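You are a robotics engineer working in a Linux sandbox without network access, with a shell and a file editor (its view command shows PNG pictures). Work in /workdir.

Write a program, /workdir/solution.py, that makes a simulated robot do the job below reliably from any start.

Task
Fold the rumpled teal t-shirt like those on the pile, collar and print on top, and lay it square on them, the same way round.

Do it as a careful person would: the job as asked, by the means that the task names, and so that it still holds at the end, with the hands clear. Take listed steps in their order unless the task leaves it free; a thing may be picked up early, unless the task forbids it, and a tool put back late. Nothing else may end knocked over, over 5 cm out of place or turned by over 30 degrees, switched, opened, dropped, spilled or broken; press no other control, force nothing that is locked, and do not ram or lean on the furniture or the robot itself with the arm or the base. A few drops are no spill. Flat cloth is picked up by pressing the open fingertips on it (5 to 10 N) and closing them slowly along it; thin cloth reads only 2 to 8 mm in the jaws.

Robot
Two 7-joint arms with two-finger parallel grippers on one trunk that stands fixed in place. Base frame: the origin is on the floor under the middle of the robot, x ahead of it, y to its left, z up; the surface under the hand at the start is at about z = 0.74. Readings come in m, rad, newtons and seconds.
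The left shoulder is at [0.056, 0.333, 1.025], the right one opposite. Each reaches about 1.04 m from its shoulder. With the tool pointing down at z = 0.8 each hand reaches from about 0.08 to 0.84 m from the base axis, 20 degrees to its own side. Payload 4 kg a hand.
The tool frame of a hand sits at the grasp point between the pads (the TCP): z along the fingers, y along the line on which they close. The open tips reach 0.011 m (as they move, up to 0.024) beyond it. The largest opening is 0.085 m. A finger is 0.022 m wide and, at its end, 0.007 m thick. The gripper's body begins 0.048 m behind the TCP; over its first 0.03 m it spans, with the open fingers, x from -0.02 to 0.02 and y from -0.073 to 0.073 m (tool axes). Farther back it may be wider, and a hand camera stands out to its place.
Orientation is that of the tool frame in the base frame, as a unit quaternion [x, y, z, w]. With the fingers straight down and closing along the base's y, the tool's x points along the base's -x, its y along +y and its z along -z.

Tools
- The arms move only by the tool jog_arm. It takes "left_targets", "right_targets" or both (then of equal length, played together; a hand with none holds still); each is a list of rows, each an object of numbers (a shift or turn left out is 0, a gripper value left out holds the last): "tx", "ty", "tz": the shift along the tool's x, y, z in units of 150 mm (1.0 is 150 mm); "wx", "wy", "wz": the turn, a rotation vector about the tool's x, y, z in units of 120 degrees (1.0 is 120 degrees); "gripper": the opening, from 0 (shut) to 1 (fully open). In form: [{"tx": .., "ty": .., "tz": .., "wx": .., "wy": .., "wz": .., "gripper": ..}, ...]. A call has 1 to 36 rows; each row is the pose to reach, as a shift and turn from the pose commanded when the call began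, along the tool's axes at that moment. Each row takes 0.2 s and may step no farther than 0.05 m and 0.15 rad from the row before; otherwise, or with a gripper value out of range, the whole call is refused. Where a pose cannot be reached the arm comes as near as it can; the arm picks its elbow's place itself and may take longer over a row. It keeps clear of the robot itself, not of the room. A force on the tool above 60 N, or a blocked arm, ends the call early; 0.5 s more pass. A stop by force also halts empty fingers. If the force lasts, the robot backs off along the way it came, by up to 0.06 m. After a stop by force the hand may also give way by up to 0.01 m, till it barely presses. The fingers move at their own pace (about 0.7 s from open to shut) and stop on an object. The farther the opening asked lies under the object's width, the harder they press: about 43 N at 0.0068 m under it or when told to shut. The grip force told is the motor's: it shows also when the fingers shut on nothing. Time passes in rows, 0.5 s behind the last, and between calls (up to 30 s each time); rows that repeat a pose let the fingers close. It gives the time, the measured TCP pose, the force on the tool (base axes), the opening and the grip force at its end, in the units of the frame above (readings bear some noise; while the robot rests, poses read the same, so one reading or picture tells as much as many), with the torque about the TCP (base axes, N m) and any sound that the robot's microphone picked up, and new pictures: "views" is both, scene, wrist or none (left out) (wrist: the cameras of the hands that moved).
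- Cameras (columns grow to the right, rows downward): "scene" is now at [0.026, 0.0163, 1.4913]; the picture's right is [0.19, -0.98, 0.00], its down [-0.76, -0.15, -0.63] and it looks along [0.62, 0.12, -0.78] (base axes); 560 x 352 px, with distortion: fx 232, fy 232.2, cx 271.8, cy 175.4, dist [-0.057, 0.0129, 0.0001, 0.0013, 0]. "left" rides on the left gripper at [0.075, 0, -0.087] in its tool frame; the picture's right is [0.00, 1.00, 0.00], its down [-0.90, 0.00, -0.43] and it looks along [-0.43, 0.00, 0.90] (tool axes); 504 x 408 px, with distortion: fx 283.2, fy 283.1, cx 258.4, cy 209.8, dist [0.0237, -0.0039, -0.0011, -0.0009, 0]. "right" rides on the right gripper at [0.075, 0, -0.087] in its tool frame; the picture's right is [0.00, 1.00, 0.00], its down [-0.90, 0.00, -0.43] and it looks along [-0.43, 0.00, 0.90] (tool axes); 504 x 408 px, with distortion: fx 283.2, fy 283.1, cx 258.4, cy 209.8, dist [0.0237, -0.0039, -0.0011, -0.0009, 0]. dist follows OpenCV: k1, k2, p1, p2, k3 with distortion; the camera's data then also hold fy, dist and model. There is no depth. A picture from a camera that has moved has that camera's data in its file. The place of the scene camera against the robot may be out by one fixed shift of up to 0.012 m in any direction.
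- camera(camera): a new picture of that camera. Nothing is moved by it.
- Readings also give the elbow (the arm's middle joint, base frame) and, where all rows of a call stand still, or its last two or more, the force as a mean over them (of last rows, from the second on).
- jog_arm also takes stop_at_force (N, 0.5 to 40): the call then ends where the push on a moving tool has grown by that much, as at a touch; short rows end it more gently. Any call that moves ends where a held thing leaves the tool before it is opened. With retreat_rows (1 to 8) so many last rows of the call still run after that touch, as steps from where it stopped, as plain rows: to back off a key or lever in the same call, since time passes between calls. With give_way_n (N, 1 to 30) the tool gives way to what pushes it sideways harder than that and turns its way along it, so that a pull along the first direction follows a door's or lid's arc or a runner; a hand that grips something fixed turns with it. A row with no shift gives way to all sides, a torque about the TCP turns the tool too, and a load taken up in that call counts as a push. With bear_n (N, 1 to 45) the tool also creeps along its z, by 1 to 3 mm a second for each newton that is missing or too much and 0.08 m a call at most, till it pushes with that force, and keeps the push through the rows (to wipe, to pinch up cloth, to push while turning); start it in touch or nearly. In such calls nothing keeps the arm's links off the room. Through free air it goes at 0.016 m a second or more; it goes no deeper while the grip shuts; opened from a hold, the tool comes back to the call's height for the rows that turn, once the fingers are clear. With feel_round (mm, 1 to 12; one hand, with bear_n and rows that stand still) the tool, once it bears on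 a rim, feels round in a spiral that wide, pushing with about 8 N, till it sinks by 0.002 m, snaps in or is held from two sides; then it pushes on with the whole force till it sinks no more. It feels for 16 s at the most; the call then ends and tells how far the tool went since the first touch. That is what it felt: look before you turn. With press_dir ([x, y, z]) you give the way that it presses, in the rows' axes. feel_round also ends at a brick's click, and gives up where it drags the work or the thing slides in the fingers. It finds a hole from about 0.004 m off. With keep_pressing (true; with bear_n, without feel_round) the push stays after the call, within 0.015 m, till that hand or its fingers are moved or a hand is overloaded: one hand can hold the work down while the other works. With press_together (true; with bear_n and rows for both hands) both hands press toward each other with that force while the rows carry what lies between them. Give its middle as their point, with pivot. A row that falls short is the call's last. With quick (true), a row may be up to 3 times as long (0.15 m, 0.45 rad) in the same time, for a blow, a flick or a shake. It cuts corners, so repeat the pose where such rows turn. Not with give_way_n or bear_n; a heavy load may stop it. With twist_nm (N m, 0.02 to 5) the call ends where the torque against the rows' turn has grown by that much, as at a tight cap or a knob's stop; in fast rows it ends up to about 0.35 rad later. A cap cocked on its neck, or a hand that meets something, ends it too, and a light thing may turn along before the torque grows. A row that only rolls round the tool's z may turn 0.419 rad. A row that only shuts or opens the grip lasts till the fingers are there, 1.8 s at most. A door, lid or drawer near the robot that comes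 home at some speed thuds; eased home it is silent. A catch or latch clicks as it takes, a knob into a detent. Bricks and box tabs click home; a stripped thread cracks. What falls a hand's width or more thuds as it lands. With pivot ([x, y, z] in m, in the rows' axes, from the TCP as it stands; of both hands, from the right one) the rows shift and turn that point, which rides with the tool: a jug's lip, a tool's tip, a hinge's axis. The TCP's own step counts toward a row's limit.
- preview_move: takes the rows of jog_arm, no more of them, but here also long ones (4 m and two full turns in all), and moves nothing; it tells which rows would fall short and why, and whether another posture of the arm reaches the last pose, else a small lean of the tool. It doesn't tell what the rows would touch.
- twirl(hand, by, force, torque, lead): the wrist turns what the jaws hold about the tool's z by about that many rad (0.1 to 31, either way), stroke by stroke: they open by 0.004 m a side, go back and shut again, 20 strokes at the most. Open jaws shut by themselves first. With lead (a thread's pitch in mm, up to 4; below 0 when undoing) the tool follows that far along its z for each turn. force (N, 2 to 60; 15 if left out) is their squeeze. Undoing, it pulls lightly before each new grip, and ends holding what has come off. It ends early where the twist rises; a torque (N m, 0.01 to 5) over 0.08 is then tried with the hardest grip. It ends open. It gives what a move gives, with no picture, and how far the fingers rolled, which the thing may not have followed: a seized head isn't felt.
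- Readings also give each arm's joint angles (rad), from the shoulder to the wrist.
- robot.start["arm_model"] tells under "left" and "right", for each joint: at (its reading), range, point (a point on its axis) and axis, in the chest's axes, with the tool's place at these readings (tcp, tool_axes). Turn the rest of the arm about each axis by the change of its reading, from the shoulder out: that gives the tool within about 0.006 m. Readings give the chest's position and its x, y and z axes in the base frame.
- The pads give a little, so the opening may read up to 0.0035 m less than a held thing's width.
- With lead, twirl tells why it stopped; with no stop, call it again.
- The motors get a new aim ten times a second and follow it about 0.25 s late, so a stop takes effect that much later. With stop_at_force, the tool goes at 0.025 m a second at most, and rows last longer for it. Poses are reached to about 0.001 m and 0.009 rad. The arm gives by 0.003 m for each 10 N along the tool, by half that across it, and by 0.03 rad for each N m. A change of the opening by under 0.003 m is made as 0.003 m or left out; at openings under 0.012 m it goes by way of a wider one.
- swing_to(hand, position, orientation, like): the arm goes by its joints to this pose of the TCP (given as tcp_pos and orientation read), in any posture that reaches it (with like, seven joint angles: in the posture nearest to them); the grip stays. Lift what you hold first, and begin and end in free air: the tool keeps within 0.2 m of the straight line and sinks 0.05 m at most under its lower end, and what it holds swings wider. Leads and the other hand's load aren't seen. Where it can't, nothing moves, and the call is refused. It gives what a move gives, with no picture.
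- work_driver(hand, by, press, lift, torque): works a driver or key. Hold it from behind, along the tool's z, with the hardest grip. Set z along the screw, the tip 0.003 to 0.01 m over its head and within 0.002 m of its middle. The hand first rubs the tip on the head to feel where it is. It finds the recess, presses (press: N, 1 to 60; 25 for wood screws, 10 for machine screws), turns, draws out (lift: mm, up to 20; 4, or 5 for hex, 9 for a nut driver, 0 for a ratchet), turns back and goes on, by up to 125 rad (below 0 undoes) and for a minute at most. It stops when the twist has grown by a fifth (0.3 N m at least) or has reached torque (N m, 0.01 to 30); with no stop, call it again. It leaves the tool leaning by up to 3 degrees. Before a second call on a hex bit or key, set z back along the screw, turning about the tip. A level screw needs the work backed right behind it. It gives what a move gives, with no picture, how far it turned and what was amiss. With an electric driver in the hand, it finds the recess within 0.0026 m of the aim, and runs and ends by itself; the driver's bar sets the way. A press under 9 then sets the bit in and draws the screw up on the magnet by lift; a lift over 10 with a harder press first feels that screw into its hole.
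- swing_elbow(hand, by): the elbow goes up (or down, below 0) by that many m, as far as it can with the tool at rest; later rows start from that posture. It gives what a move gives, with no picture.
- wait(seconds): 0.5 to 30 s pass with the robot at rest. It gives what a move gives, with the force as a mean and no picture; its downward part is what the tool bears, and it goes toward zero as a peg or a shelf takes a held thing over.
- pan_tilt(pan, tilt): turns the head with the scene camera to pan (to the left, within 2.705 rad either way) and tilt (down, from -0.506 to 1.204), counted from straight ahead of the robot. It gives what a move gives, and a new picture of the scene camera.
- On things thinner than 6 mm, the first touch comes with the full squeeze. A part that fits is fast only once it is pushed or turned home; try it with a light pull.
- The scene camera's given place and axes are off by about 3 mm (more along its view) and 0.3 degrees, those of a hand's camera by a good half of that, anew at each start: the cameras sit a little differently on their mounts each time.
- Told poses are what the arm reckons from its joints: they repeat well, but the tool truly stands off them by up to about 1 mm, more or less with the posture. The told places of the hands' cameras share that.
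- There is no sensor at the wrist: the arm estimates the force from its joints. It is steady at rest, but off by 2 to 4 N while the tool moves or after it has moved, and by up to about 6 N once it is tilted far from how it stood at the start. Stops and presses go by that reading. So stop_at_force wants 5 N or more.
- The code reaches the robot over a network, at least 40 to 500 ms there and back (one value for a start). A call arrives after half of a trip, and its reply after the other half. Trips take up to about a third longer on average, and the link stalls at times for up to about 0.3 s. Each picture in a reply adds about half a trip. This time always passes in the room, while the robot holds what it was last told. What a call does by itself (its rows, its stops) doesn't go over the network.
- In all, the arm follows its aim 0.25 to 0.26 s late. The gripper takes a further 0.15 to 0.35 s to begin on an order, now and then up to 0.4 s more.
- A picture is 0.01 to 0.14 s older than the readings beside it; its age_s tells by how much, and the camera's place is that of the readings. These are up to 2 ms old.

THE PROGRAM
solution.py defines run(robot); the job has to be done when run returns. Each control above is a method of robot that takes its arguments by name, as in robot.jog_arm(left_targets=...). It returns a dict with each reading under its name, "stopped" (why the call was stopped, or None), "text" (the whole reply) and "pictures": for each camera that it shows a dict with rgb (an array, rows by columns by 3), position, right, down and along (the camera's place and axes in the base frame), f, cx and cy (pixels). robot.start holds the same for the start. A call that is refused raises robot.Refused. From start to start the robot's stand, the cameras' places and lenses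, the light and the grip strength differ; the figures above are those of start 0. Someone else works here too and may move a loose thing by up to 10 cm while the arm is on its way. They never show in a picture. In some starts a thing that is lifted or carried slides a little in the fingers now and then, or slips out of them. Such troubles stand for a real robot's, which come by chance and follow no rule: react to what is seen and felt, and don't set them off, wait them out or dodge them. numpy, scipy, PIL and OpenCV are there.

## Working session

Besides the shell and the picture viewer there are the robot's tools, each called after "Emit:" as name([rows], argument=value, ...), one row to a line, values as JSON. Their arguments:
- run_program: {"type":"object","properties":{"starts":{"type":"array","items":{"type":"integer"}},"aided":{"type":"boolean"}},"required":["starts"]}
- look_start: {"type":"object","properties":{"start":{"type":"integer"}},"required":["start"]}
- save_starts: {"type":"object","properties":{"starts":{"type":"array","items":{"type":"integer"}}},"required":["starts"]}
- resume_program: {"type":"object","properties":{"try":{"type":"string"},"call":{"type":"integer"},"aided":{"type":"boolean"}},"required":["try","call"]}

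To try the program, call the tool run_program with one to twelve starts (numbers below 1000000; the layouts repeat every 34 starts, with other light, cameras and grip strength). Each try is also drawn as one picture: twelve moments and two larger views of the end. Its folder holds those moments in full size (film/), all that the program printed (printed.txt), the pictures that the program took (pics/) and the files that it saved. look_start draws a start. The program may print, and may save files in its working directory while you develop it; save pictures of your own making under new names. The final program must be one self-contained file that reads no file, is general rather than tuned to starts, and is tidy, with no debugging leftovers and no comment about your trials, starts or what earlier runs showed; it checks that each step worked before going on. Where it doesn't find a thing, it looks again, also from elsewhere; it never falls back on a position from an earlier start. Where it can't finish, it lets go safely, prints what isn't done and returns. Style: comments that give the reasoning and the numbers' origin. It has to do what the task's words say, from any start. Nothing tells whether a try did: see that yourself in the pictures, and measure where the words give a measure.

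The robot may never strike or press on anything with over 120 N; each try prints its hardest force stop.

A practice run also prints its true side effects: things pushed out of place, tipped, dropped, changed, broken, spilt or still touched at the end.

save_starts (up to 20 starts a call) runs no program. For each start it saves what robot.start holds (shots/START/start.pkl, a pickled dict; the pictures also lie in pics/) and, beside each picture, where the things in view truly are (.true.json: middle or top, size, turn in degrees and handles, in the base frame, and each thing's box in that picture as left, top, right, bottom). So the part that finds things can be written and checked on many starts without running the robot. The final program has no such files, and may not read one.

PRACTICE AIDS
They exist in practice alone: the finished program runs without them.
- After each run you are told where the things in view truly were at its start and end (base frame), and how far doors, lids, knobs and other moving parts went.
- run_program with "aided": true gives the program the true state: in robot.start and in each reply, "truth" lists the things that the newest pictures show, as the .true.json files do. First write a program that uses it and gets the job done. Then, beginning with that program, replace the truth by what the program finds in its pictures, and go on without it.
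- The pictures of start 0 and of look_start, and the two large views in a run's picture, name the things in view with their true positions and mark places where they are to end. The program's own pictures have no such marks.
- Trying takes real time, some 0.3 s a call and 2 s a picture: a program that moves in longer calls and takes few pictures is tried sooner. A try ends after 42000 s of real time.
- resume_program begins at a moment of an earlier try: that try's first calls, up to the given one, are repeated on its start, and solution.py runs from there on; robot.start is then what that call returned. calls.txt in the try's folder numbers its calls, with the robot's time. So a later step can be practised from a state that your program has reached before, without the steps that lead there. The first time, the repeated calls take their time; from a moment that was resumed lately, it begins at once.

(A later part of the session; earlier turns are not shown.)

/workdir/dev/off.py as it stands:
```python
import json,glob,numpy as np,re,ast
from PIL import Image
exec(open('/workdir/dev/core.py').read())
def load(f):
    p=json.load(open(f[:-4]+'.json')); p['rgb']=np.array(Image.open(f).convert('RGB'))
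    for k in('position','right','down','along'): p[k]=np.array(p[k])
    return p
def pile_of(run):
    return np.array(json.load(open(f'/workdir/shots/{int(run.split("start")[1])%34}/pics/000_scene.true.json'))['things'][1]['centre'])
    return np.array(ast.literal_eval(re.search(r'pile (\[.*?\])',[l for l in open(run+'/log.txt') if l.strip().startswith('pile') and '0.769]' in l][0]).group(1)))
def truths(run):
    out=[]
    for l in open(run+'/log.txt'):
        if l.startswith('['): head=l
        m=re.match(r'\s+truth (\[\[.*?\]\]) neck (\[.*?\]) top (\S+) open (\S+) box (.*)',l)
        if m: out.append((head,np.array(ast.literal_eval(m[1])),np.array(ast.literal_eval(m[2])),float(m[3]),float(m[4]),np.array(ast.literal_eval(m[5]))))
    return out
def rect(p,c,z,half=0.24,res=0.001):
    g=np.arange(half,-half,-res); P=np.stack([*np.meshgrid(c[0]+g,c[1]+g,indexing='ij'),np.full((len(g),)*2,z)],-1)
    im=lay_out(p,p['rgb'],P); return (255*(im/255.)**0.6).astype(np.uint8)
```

Emit:
run_program(starts=[142,143,144,145,146,147,148,149,150,151,152,153])

```text
start 142: the program ran to its end; ended at 436 s after 143 calls; force stops 0; side effects: none; picture: runs/018_start142/film.png
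truly, at the start (base frame, m): teal t-shirt middle [0.512, 0.022, 0.781], its own corners (two of the hem, then the upper outer ends) [[0.427, 0.136, 0.742], [0.523, 0.036, 0.741], [0.398, 0.009, 0.743], [0.501, 0.126, 0.741]], the middle of its top edge [0.621, -0.066, 0.749], 13% lying open; folded teal t-shirt middle [0.454, 0.466, 0.769], turned -89.0 degrees; folded teal t-shirt middle [0.459, 0.472, 0.75], turned -91.0 degrees
truly, at the end (base frame, m): teal t-shirt middle [0.428, 0.469, 0.793], its own corners (two of the hem, then the upper outer ends) [[0.512, 0.433, 0.781], [0.553, 0.41, 0.784], [0.49, 0.5, 0.788], [0.45, 0.444, 0.783]], the middle of its top edge [0.62, 0.473, 0.781], 29% lying open
The shirt is not spread neatly; beginning anew.
Setback: stopped in row 2 (left hand): the held thing left the tool; the commanded pose is now the measured one
The shirt lies folded and square on the pile.

start 143: the program ran to its end; ended at 261 s after 88 calls; force stops 0; side effects: none; picture: runs/018_start143/film.png
truly, at the start (base frame, m): teal t-shirt middle [0.569, 0.025, 0.781], its own corners (two of the hem, then the upper outer ends) [[0.535, -0.114, 0.742], [0.551, 0.024, 0.741], [0.652, -0.055, 0.743], [0.496, -0.05, 0.741]], the middle of its top edge [0.568, 0.165, 0.749], 13% lying open; folded teal t-shirt middle [0.503, 0.466, 0.769], turned -89.0 degrees; folded teal t-shirt middle [0.509, 0.473, 0.75], turned -91.0 degrees
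truly, at the end (base frame, m): teal t-shirt middle [0.481, 0.471, 0.791], its own corners (two of the hem, then the upper outer ends) [[0.617, 0.519, 0.781], [0.637, 0.442, 0.78], [0.552, 0.502, 0.794], [0.498, 0.442, 0.78]], the middle of its top edge [0.66, 0.464, 0.784], 29% lying open
Setback: stopped in row 2 (left hand): the held thing left the tool; the commanded pose is now the measured one
The shirt lies folded and square on the pile.

start 144: the program ran to its end; ended at 290 s after 87 calls; force stops 0; side effects: none; picture: runs/018_start144/film.png
truly, at the start (base frame, m): teal t-shirt middle [0.515, 0.079, 0.781], its own corners (two of the hem, then the upper outer ends) [[0.65, 0.031, 0.742], [0.514, 0.061, 0.741], [0.604, 0.153, 0.743], [0.582, -0.002, 0.741]], the middle of its top edge [0.376, 0.093, 0.749], 13% lying open; folded teal t-shirt middle [0.453, 0.516, 0.769], turned -89.0 degrees; folded teal t-shirt middle [0.459, 0.523, 0.75], turned -91.0 degrees
truly, at the end (base frame, m): teal t-shirt middle [0.44, 0.521, 0.79], its own corners (two of the hem, then the upper outer ends) [[0.582, 0.556, 0.785], [0.59, 0.483, 0.781], [0.511, 0.58, 0.789], [0.46, 0.481, 0.78]], the middle of its top edge [0.612, 0.522, 0.781], 28% lying open
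The shirt lies folded and square on the pile.

start 145: the program ran to its end; ended at 255 s after 87 calls; force stops 0; side effects: none; picture: runs/018_start145/film.png
truly, at the start (base frame, m): teal t-shirt middle [0.462, 0.022, 0.781], its own corners (two of the hem, then the upper outer ends) [[0.379, 0.138, 0.742], [0.473, 0.037, 0.741], [0.348, 0.011, 0.743], [0.453, 0.127, 0.741]], the middle of its top edge [0.569, -0.068, 0.749], 13% lying open; folded teal t-shirt middle [0.403, 0.466, 0.769], turned -89.0 degrees; folded teal t-shirt middle [0.409, 0.473, 0.75], turned -91.0 degrees
truly, at the end (base frame, m): teal t-shirt middle [0.387, 0.465, 0.792], its own corners (two of the hem, then the upper outer ends) [[0.479, 0.45, 0.782], [0.512, 0.371, 0.787], [0.445, 0.505, 0.79], [0.447, 0.413, 0.781]], the middle of its top edge [0.571, 0.461, 0.781], 29% lying open
The shirt lies folded and square on the pile.

start 146: the program ran to its end; ended at 304 s after 87 calls; force stops 0; side effects: none; picture: runs/018_start146/film.png
truly, at the start (base frame, m): teal t-shirt middle [0.568, 0.127, 0.781], its own corners (two of the hem, then the upper outer ends) [[0.603, -0.012, 0.742], [0.553, 0.118, 0.741], [0.679, 0.094, 0.743], [0.539, 0.026, 0.741]], the middle of its top edge [0.503, 0.25, 0.749], 13% lying open; folded teal t-shirt middle [0.504, 0.566, 0.769], turned -89.0 degrees; folded teal t-shirt middle [0.509, 0.572, 0.75], turned -91.0 degrees
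truly, at the end (base frame, m): teal t-shirt middle [0.493, 0.567, 0.791], its own corners (two of the hem, then the upper outer ends) [[0.633, 0.568, 0.784], [0.637, 0.511, 0.78], [0.552, 0.622, 0.788], [0.496, 0.528, 0.786]], the middle of its top edge [0.664, 0.572, 0.784], 27% lying open
The shirt lies folded and square on the pile.

start 147: the program ran to its end; ended at 271 s after 87 calls; force stops 0; side effects: none; picture: runs/018_start147/film.png
truly, at the start (base frame, m): teal t-shirt middle [0.513, 0.022, 0.781], its own corners (two of the hem, then the upper outer ends) [[0.399, 0.106, 0.742], [0.519, 0.038, 0.741], [0.408, -0.024, 0.743], [0.472, 0.118, 0.741]], the middle of its top edge [0.643, -0.032, 0.749], 13% lying open; folded teal t-shirt middle [0.454, 0.466, 0.769], turned -89.0 degrees; folded teal t-shirt middle [0.459, 0.472, 0.75], turned -91.0 degrees
truly, at the end (base frame, m): teal t-shirt middle [0.433, 0.464, 0.791], its own corners (two of the hem, then the upper outer ends) [[0.567, 0.483, 0.784], [0.564, 0.449, 0.79], [0.502, 0.513, 0.789], [0.449, 0.406, 0.78]], the middle of its top edge [0.616, 0.469, 0.781], 28% lying open
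The shirt lies folded and square on the pile.

start 148: the program ran to its end; ended at 854 s after 262 calls; force stops 0; side effects: none; picture: runs/018_start148/film.png
truly, at the start (base frame, m): teal t-shirt middle [0.569, 0.025, 0.781], its own corners (two of the hem, then the upper outer ends) [[0.536, -0.114, 0.742], [0.551, 0.024, 0.741], [0.652, -0.054, 0.743], [0.496, -0.05, 0.741]], the middle of its top edge [0.567, 0.165, 0.749], 13% lying open; folded teal t-shirt middle [0.503, 0.466, 0.769], turned -89.0 degrees; folded teal t-shirt middle [0.509, 0.473, 0.75], turned -91.0 degrees
truly, at the end (base frame, m): teal t-shirt middle [0.39, 0.021, 0.75], its own corners (two of the hem, then the upper outer ends) [[0.408, 0.28, 0.742], [0.527, 0.119, 0.742], [0.389, -0.356, 0.753], [0.396, 0.242, 0.756]], the middle of its top edge [0.495, -0.062, 0.749], 41% lying open; folded teal t-shirt middle [0.504, 0.471, 0.769], turned -89.0 degrees; folded teal t-shirt middle [0.51, 0.477, 0.75], turned -92.0 degrees
The shirt is not stacked neatly; beginning anew.
Setback: the shirt has slipped from a hand
Setback: there is no cloth where a corner should be
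Setback: the corners of the hem do not come free
Not done: the shirt is neither folded nor laid square on the pile.

start 149: the program ran to its end; ended at 285 s after 87 calls; force stops 0; side effects: none; picture: runs/018_start149/film.png
truly, at the start (base frame, m): teal t-shirt middle [0.518, 0.078, 0.781], its own corners (two of the hem, then the upper outer ends) [[0.59, -0.045, 0.742], [0.506, 0.065, 0.741], [0.633, 0.078, 0.743], [0.517, -0.027, 0.741]], the middle of its top edge [0.42, 0.178, 0.749], 13% lying open; folded teal t-shirt middle [0.453, 0.516, 0.769], turned -89.0 degrees; folded teal t-shirt middle [0.459, 0.523, 0.75], turned -91.0 degrees
truly, at the end (base frame, m): teal t-shirt middle [0.429, 0.515, 0.791], its own corners (two of the hem, then the upper outer ends) [[0.543, 0.509, 0.781], [0.588, 0.463, 0.781], [0.474, 0.567, 0.79], [0.487, 0.453, 0.78]], the middle of its top edge [0.606, 0.523, 0.781], 28% lying open
The shirt lies folded and square on the pile.

start 150: the program ran to its end; ended at 277 s after 87 calls; force stops 0; side effects: none; picture: runs/018_start150/film.png
truly, at the start (base frame, m): teal t-shirt middle [0.464, 0.029, 0.781], its own corners (two of the hem, then the upper outer ends) [[0.607, 0.035, 0.742], [0.47, 0.012, 0.741], [0.518, 0.131, 0.743], [0.556, -0.021, 0.741]], the middle of its top edge [0.33, -0.011, 0.749], 13% lying open; folded teal t-shirt middle [0.403, 0.466, 0.769], turned -89.0 degrees; folded teal t-shirt middle [0.409, 0.473, 0.75], turned -91.0 degrees
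truly, at the end (base frame, m): teal t-shirt middle [0.39, 0.465, 0.791], its own corners (two of the hem, then the upper outer ends) [[0.517, 0.468, 0.781], [0.505, 0.392, 0.792], [0.427, 0.497, 0.788], [0.448, 0.406, 0.78]], the middle of its top edge [0.571, 0.458, 0.781], 28% lying open
The shirt lies folded and square on the pile.

start 151: the program ran to its end; ended at 446 s after 139 calls; force stops 0; side effects: none; picture: runs/018_start151/film.png
truly, at the start (base frame, m): teal t-shirt middle [0.562, 0.128, 0.781], its own corners (two of the hem, then the upper outer ends) [[0.685, 0.201, 0.742], [0.575, 0.116, 0.741], [0.562, 0.243, 0.743], [0.667, 0.128, 0.741]], the middle of its top edge [0.463, 0.03, 0.749], 13% lying open; folded teal t-shirt middle [0.503, 0.566, 0.769], turned -89.0 degrees; folded teal t-shirt middle [0.509, 0.573, 0.75], turned -91.0 degrees
truly, at the end (base frame, m): teal t-shirt middle [0.49, 0.564, 0.792], its own corners (two of the hem, then the upper outer ends) [[0.612, 0.566, 0.781], [0.631, 0.523, 0.791], [0.544, 0.608, 0.795], [0.54, 0.511, 0.78]], the middle of its top edge [0.669, 0.562, 0.781], 28% lying open
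Setback: stopped in row 7 (left hand): the held thing left the tool; the commanded pose is now the measured one
The shirt is not spread neatly; beginning anew.
The shirt lies folded and square on the pile.

start 152: the program ran to its end; ended at 278 s after 87 calls; force stops 0; side effects: none; picture: runs/018_start152/film.png
truly, at the start (base frame, m): teal t-shirt middle [0.512, 0.023, 0.781], its own corners (two of the hem, then the upper outer ends) [[0.461, 0.156, 0.742], [0.526, 0.034, 0.741], [0.398, 0.042, 0.743], [0.53, 0.126, 0.741]], the middle of its top edge [0.591, -0.092, 0.749], 13% lying open; folded teal t-shirt middle [0.454, 0.466, 0.769], turned -89.0 degrees; folded teal t-shirt middle [0.459, 0.472, 0.75], turned -91.0 degrees
truly, at the end (base frame, m): teal t-shirt middle [0.435, 0.468, 0.792], its own corners (two of the hem, then the upper outer ends) [[0.559, 0.478, 0.781], [0.596, 0.412, 0.781], [0.48, 0.497, 0.788], [0.474, 0.411, 0.78]], the middle of its top edge [0.614, 0.459, 0.781], 28% lying open
The shirt lies folded and square on the pile.

start 153: the program ran to its end; ended at 212 s after 68 calls; force stops 0; side effects: crew shirt on the floor; picture: runs/018_start153/film.png
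truly, at the start (base frame, m): teal t-shirt middle [0.564, 0.022, 0.781], its own corners (two of the hem, then the upper outer ends) [[0.43, 0.07, 0.742], [0.566, 0.039, 0.741], [0.476, -0.052, 0.743], [0.498, 0.102, 0.741]], the middle of its top edge [0.704, 0.007, 0.749], 13% lying open; folded teal t-shirt middle [0.503, 0.466, 0.769], turned -89.0 degrees; folded teal t-shirt middle [0.509, 0.473, 0.75], turned -91.0 degrees
truly, at the end (base frame, m): teal t-shirt middle [0.286, 0.179, 0.034], its own corners (two of the hem, then the upper outer ends) [[0.322, -0.015, 0.019], [0.207, 0.226, 0.021], [0.268, 0.178, 0.001], [0.286, 0.097, 0.001]], the middle of its top edge [0.236, 0.306, 0.002], 14% lying open; folded teal t-shirt middle [0.503, 0.466, 0.769], turned -89.0 degrees; folded teal t-shirt middle [0.509, 0.473, 0.75], turned -91.0 degrees
Setback: there is no cloth where a corner should be
Setback: the shirt is neither on the table nor on the pile
Setback: the shirt is neither on the table nor on the pile
Setback: the shirt is neither on the table nor on the pile
Setback: the shirt is neither on the table nor on the pile
Setback: the shirt is neither on the table nor on the pile
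Not done: the shirt is neither folded nor laid square on the pile.
```

```bash
cd /workdir; cut -c1-170 runs/018_start153/calls.txt | head -75; cat dev/v14.py dev/v15.py dev/v11.py
```

```text
1 8.3 s swing_to
2 16.7 s swing_to
3 18.0 s pan_tilt
4 20.6 s jog_arm
5 23.5 s jog_arm
6 25.6 s jog_arm
7 27.2 s jog_arm
8 29.2 s jog_arm
9 31.4 s jog_arm
10 35.3 s jog_arm
11 39.1 s jog_arm
12 40.4 s jog_arm
13 44.7 s jog_arm
14 47.1 s jog_arm
15 49.0 s jog_arm
16 52.3 s jog_arm
17 56.9 s jog_arm
18 61.4 s jog_arm
19 65.9 s jog_arm
20 68.8 s jog_arm
21 72.0 s jog_arm
22 77.0 s jog_arm
23 81.3 s jog_arm
24 82.5 s jog_arm
25 87.0 s jog_arm
26 91.5 s jog_arm
27 95.2 s jog_arm
28 97.5 s jog_arm
29 100.7 s jog_arm
30 105.0 s jog_arm
31 108.8 s jog_arm
32 110.0 s jog_arm
33 114.4 s jog_arm
34 118.3 s jog_arm
35 122.0 s jog_arm
36 125.5 s jog_arm
37 128.4 s jog_arm
38 131.3 s jog_arm
39 133.1 s pan_tilt
40 135.0 s pan_tilt
41 136.7 s pan_tilt
42 140.1 s jog_arm
43 143.3 s jog_arm
44 147.5 s jog_arm
45 149.2 s pan_tilt
46 151.1 s pan_tilt
47 152.9 s pan_tilt
48 156.3 s jog_arm
49 159.4 s jog_arm
50 163.5 s jog_arm
51 165.2 s pan_tilt
52 167.1 s pan_tilt
53 168.9 s pan_tilt
54 172.3 s jog_arm
55 175.7 s jog_arm
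56 179.8 s jog_arm
57 181.5 s pan_tilt
58 183.4 s pan_tilt
59 185.2 s pan_tilt
60 188.6 s jog_arm
61 191.7 s jog_arm
62 195.8 s jog_arm
63 197.5 s pan_tilt
64 199.4 s pan_tilt
65 201.2 s pan_tilt
66 204.6 s jog_arm
67 207.7 s jog_arm
68 211.8 s jog_arm
import sys,glob,re
from PIL import Image,ImageDraw
run=f'/workdir/runs/{sys.argv[1]}_start{sys.argv[2]}'; a,b=map(int,sys.argv[3].split(':'))
fs=[f for f in sorted(glob.glob(run+'/pics/*_scene.png')) if a<=int(f.split('/')[-1][:3])<=b]
w,h=400,290; cols=5
S=Image.new('RGB',(w*cols,h*-(-len(fs)//cols)))
for k,f in enumerate(fs):
    im=Image.open(f).convert('RGB').crop((70,20,470,310)); ImageDraw.Draw(im).text((3,3),f.split('/')[-1][:3],fill=(255,0,0)); S.paste(im,(w*(k%cols),h*(k//cols)))
S.save('t.png')
import sys,glob,json,numpy as np
from PIL import Image,ImageDraw
# rows: chosen scene pictures per start
rows=[]
for spec in sys.argv[2:]:
    s,ns=spec.split('='); run=f'/workdir/runs/{sys.argv[1]}_start{s}'
    fs=sorted(glob.glob(run+'/pics/*_scene.png'))
    if ':' in ns: a,b=map(int,ns.split(':')); fs=[f for f in fs if a<=int(f.split('/')[-1][:3])<=b]
    else: fs=[f'{run}/pics/{int(n):03d}_scene.png' for n in ns.split(',')]
    rows+= [(s,f) for f in fs]
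w,h,cols=285,240,7
S=Image.new('RGB',(w*cols,h*-(-len(rows)//cols)))
for k,(s,f) in enumerate(rows):
    im=Image.open(f).convert('RGB').crop((110,0,490,320)).resize((w,h),Image.LANCZOS); ImageDraw.Draw(im).text((3,3),s+'/'+f.split('/')[-1][:3],fill=(255,0,0)); S.paste(im,(w*(k%cols),h*(k//cols)))
S.save('t.png')
from off import *
import sys
def pile_c(s): return np.array(json.load(open(f'/workdir/shots/{int(s)%34}/pics/000_scene.true.json'))['things'][1]['centre'])
ims=[]; run0=sys.argv[1]
def fin(im,t):
    px=lambda q:(int(240-q[1]*1000),int(240-q[0]*1000))
    cv2.rectangle(im,px((0.186,0.143)),px((-0.186,-0.143)),(255,255,0),1); cv2.line(im,(240,30),(240,70),(255,255,0),1)
    cv2.putText(im,t,(3,18),0,0.6,(255,0,0),2); return im
S=sys.argv[2].split(',')
run=f'/workdir/runs/{run0}_start{S[0]}'; c=pile_c(S[0])
ims.append(fin(rect(load(sorted(glob.glob(run+'/pics/*_left.png'))[3]),c,0.775),'pile'))
for s in S:
    run=f'/workdir/runs/{run0}_start{s}'; c=pile_c(s)
    ims.append(fin(rect(load(sorted(glob.glob(run+'/pics/*_left.png'))[-1]),c,0.795),f'{s}'))
ims+=[ims[0]*0]*(-len(ims)%4)
Image.fromarray(np.vstack([np.hstack(ims[i:i+4]) for i in range(0,len(ims),4)])).save('t.png')
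```

View /workdir/runs/018_start153/film.png

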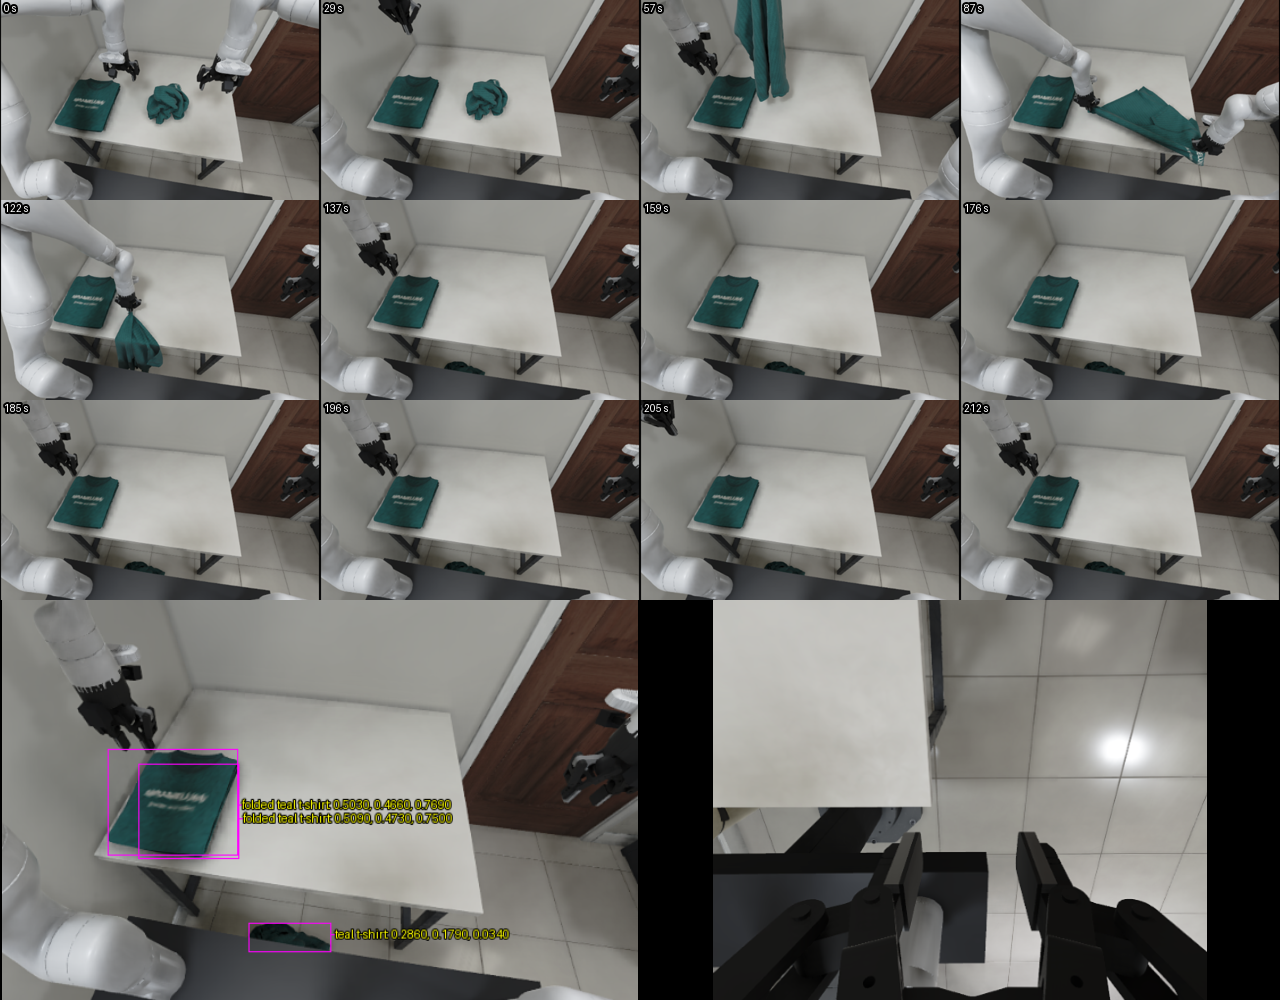

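```bash
cd /workdir/dev; python3 v14.py 018 153 17:39; cp t.png t1.png; python3 v11.py 018 142,143,144,145,146,147,149,150,151,152; cp t.png m0.png; python3 v15.py 018 148=84:175; cp t.png m1.png;  python3 v15.py 018 148=176:262; cp t.png m2.png
```

```text
(no output)
```

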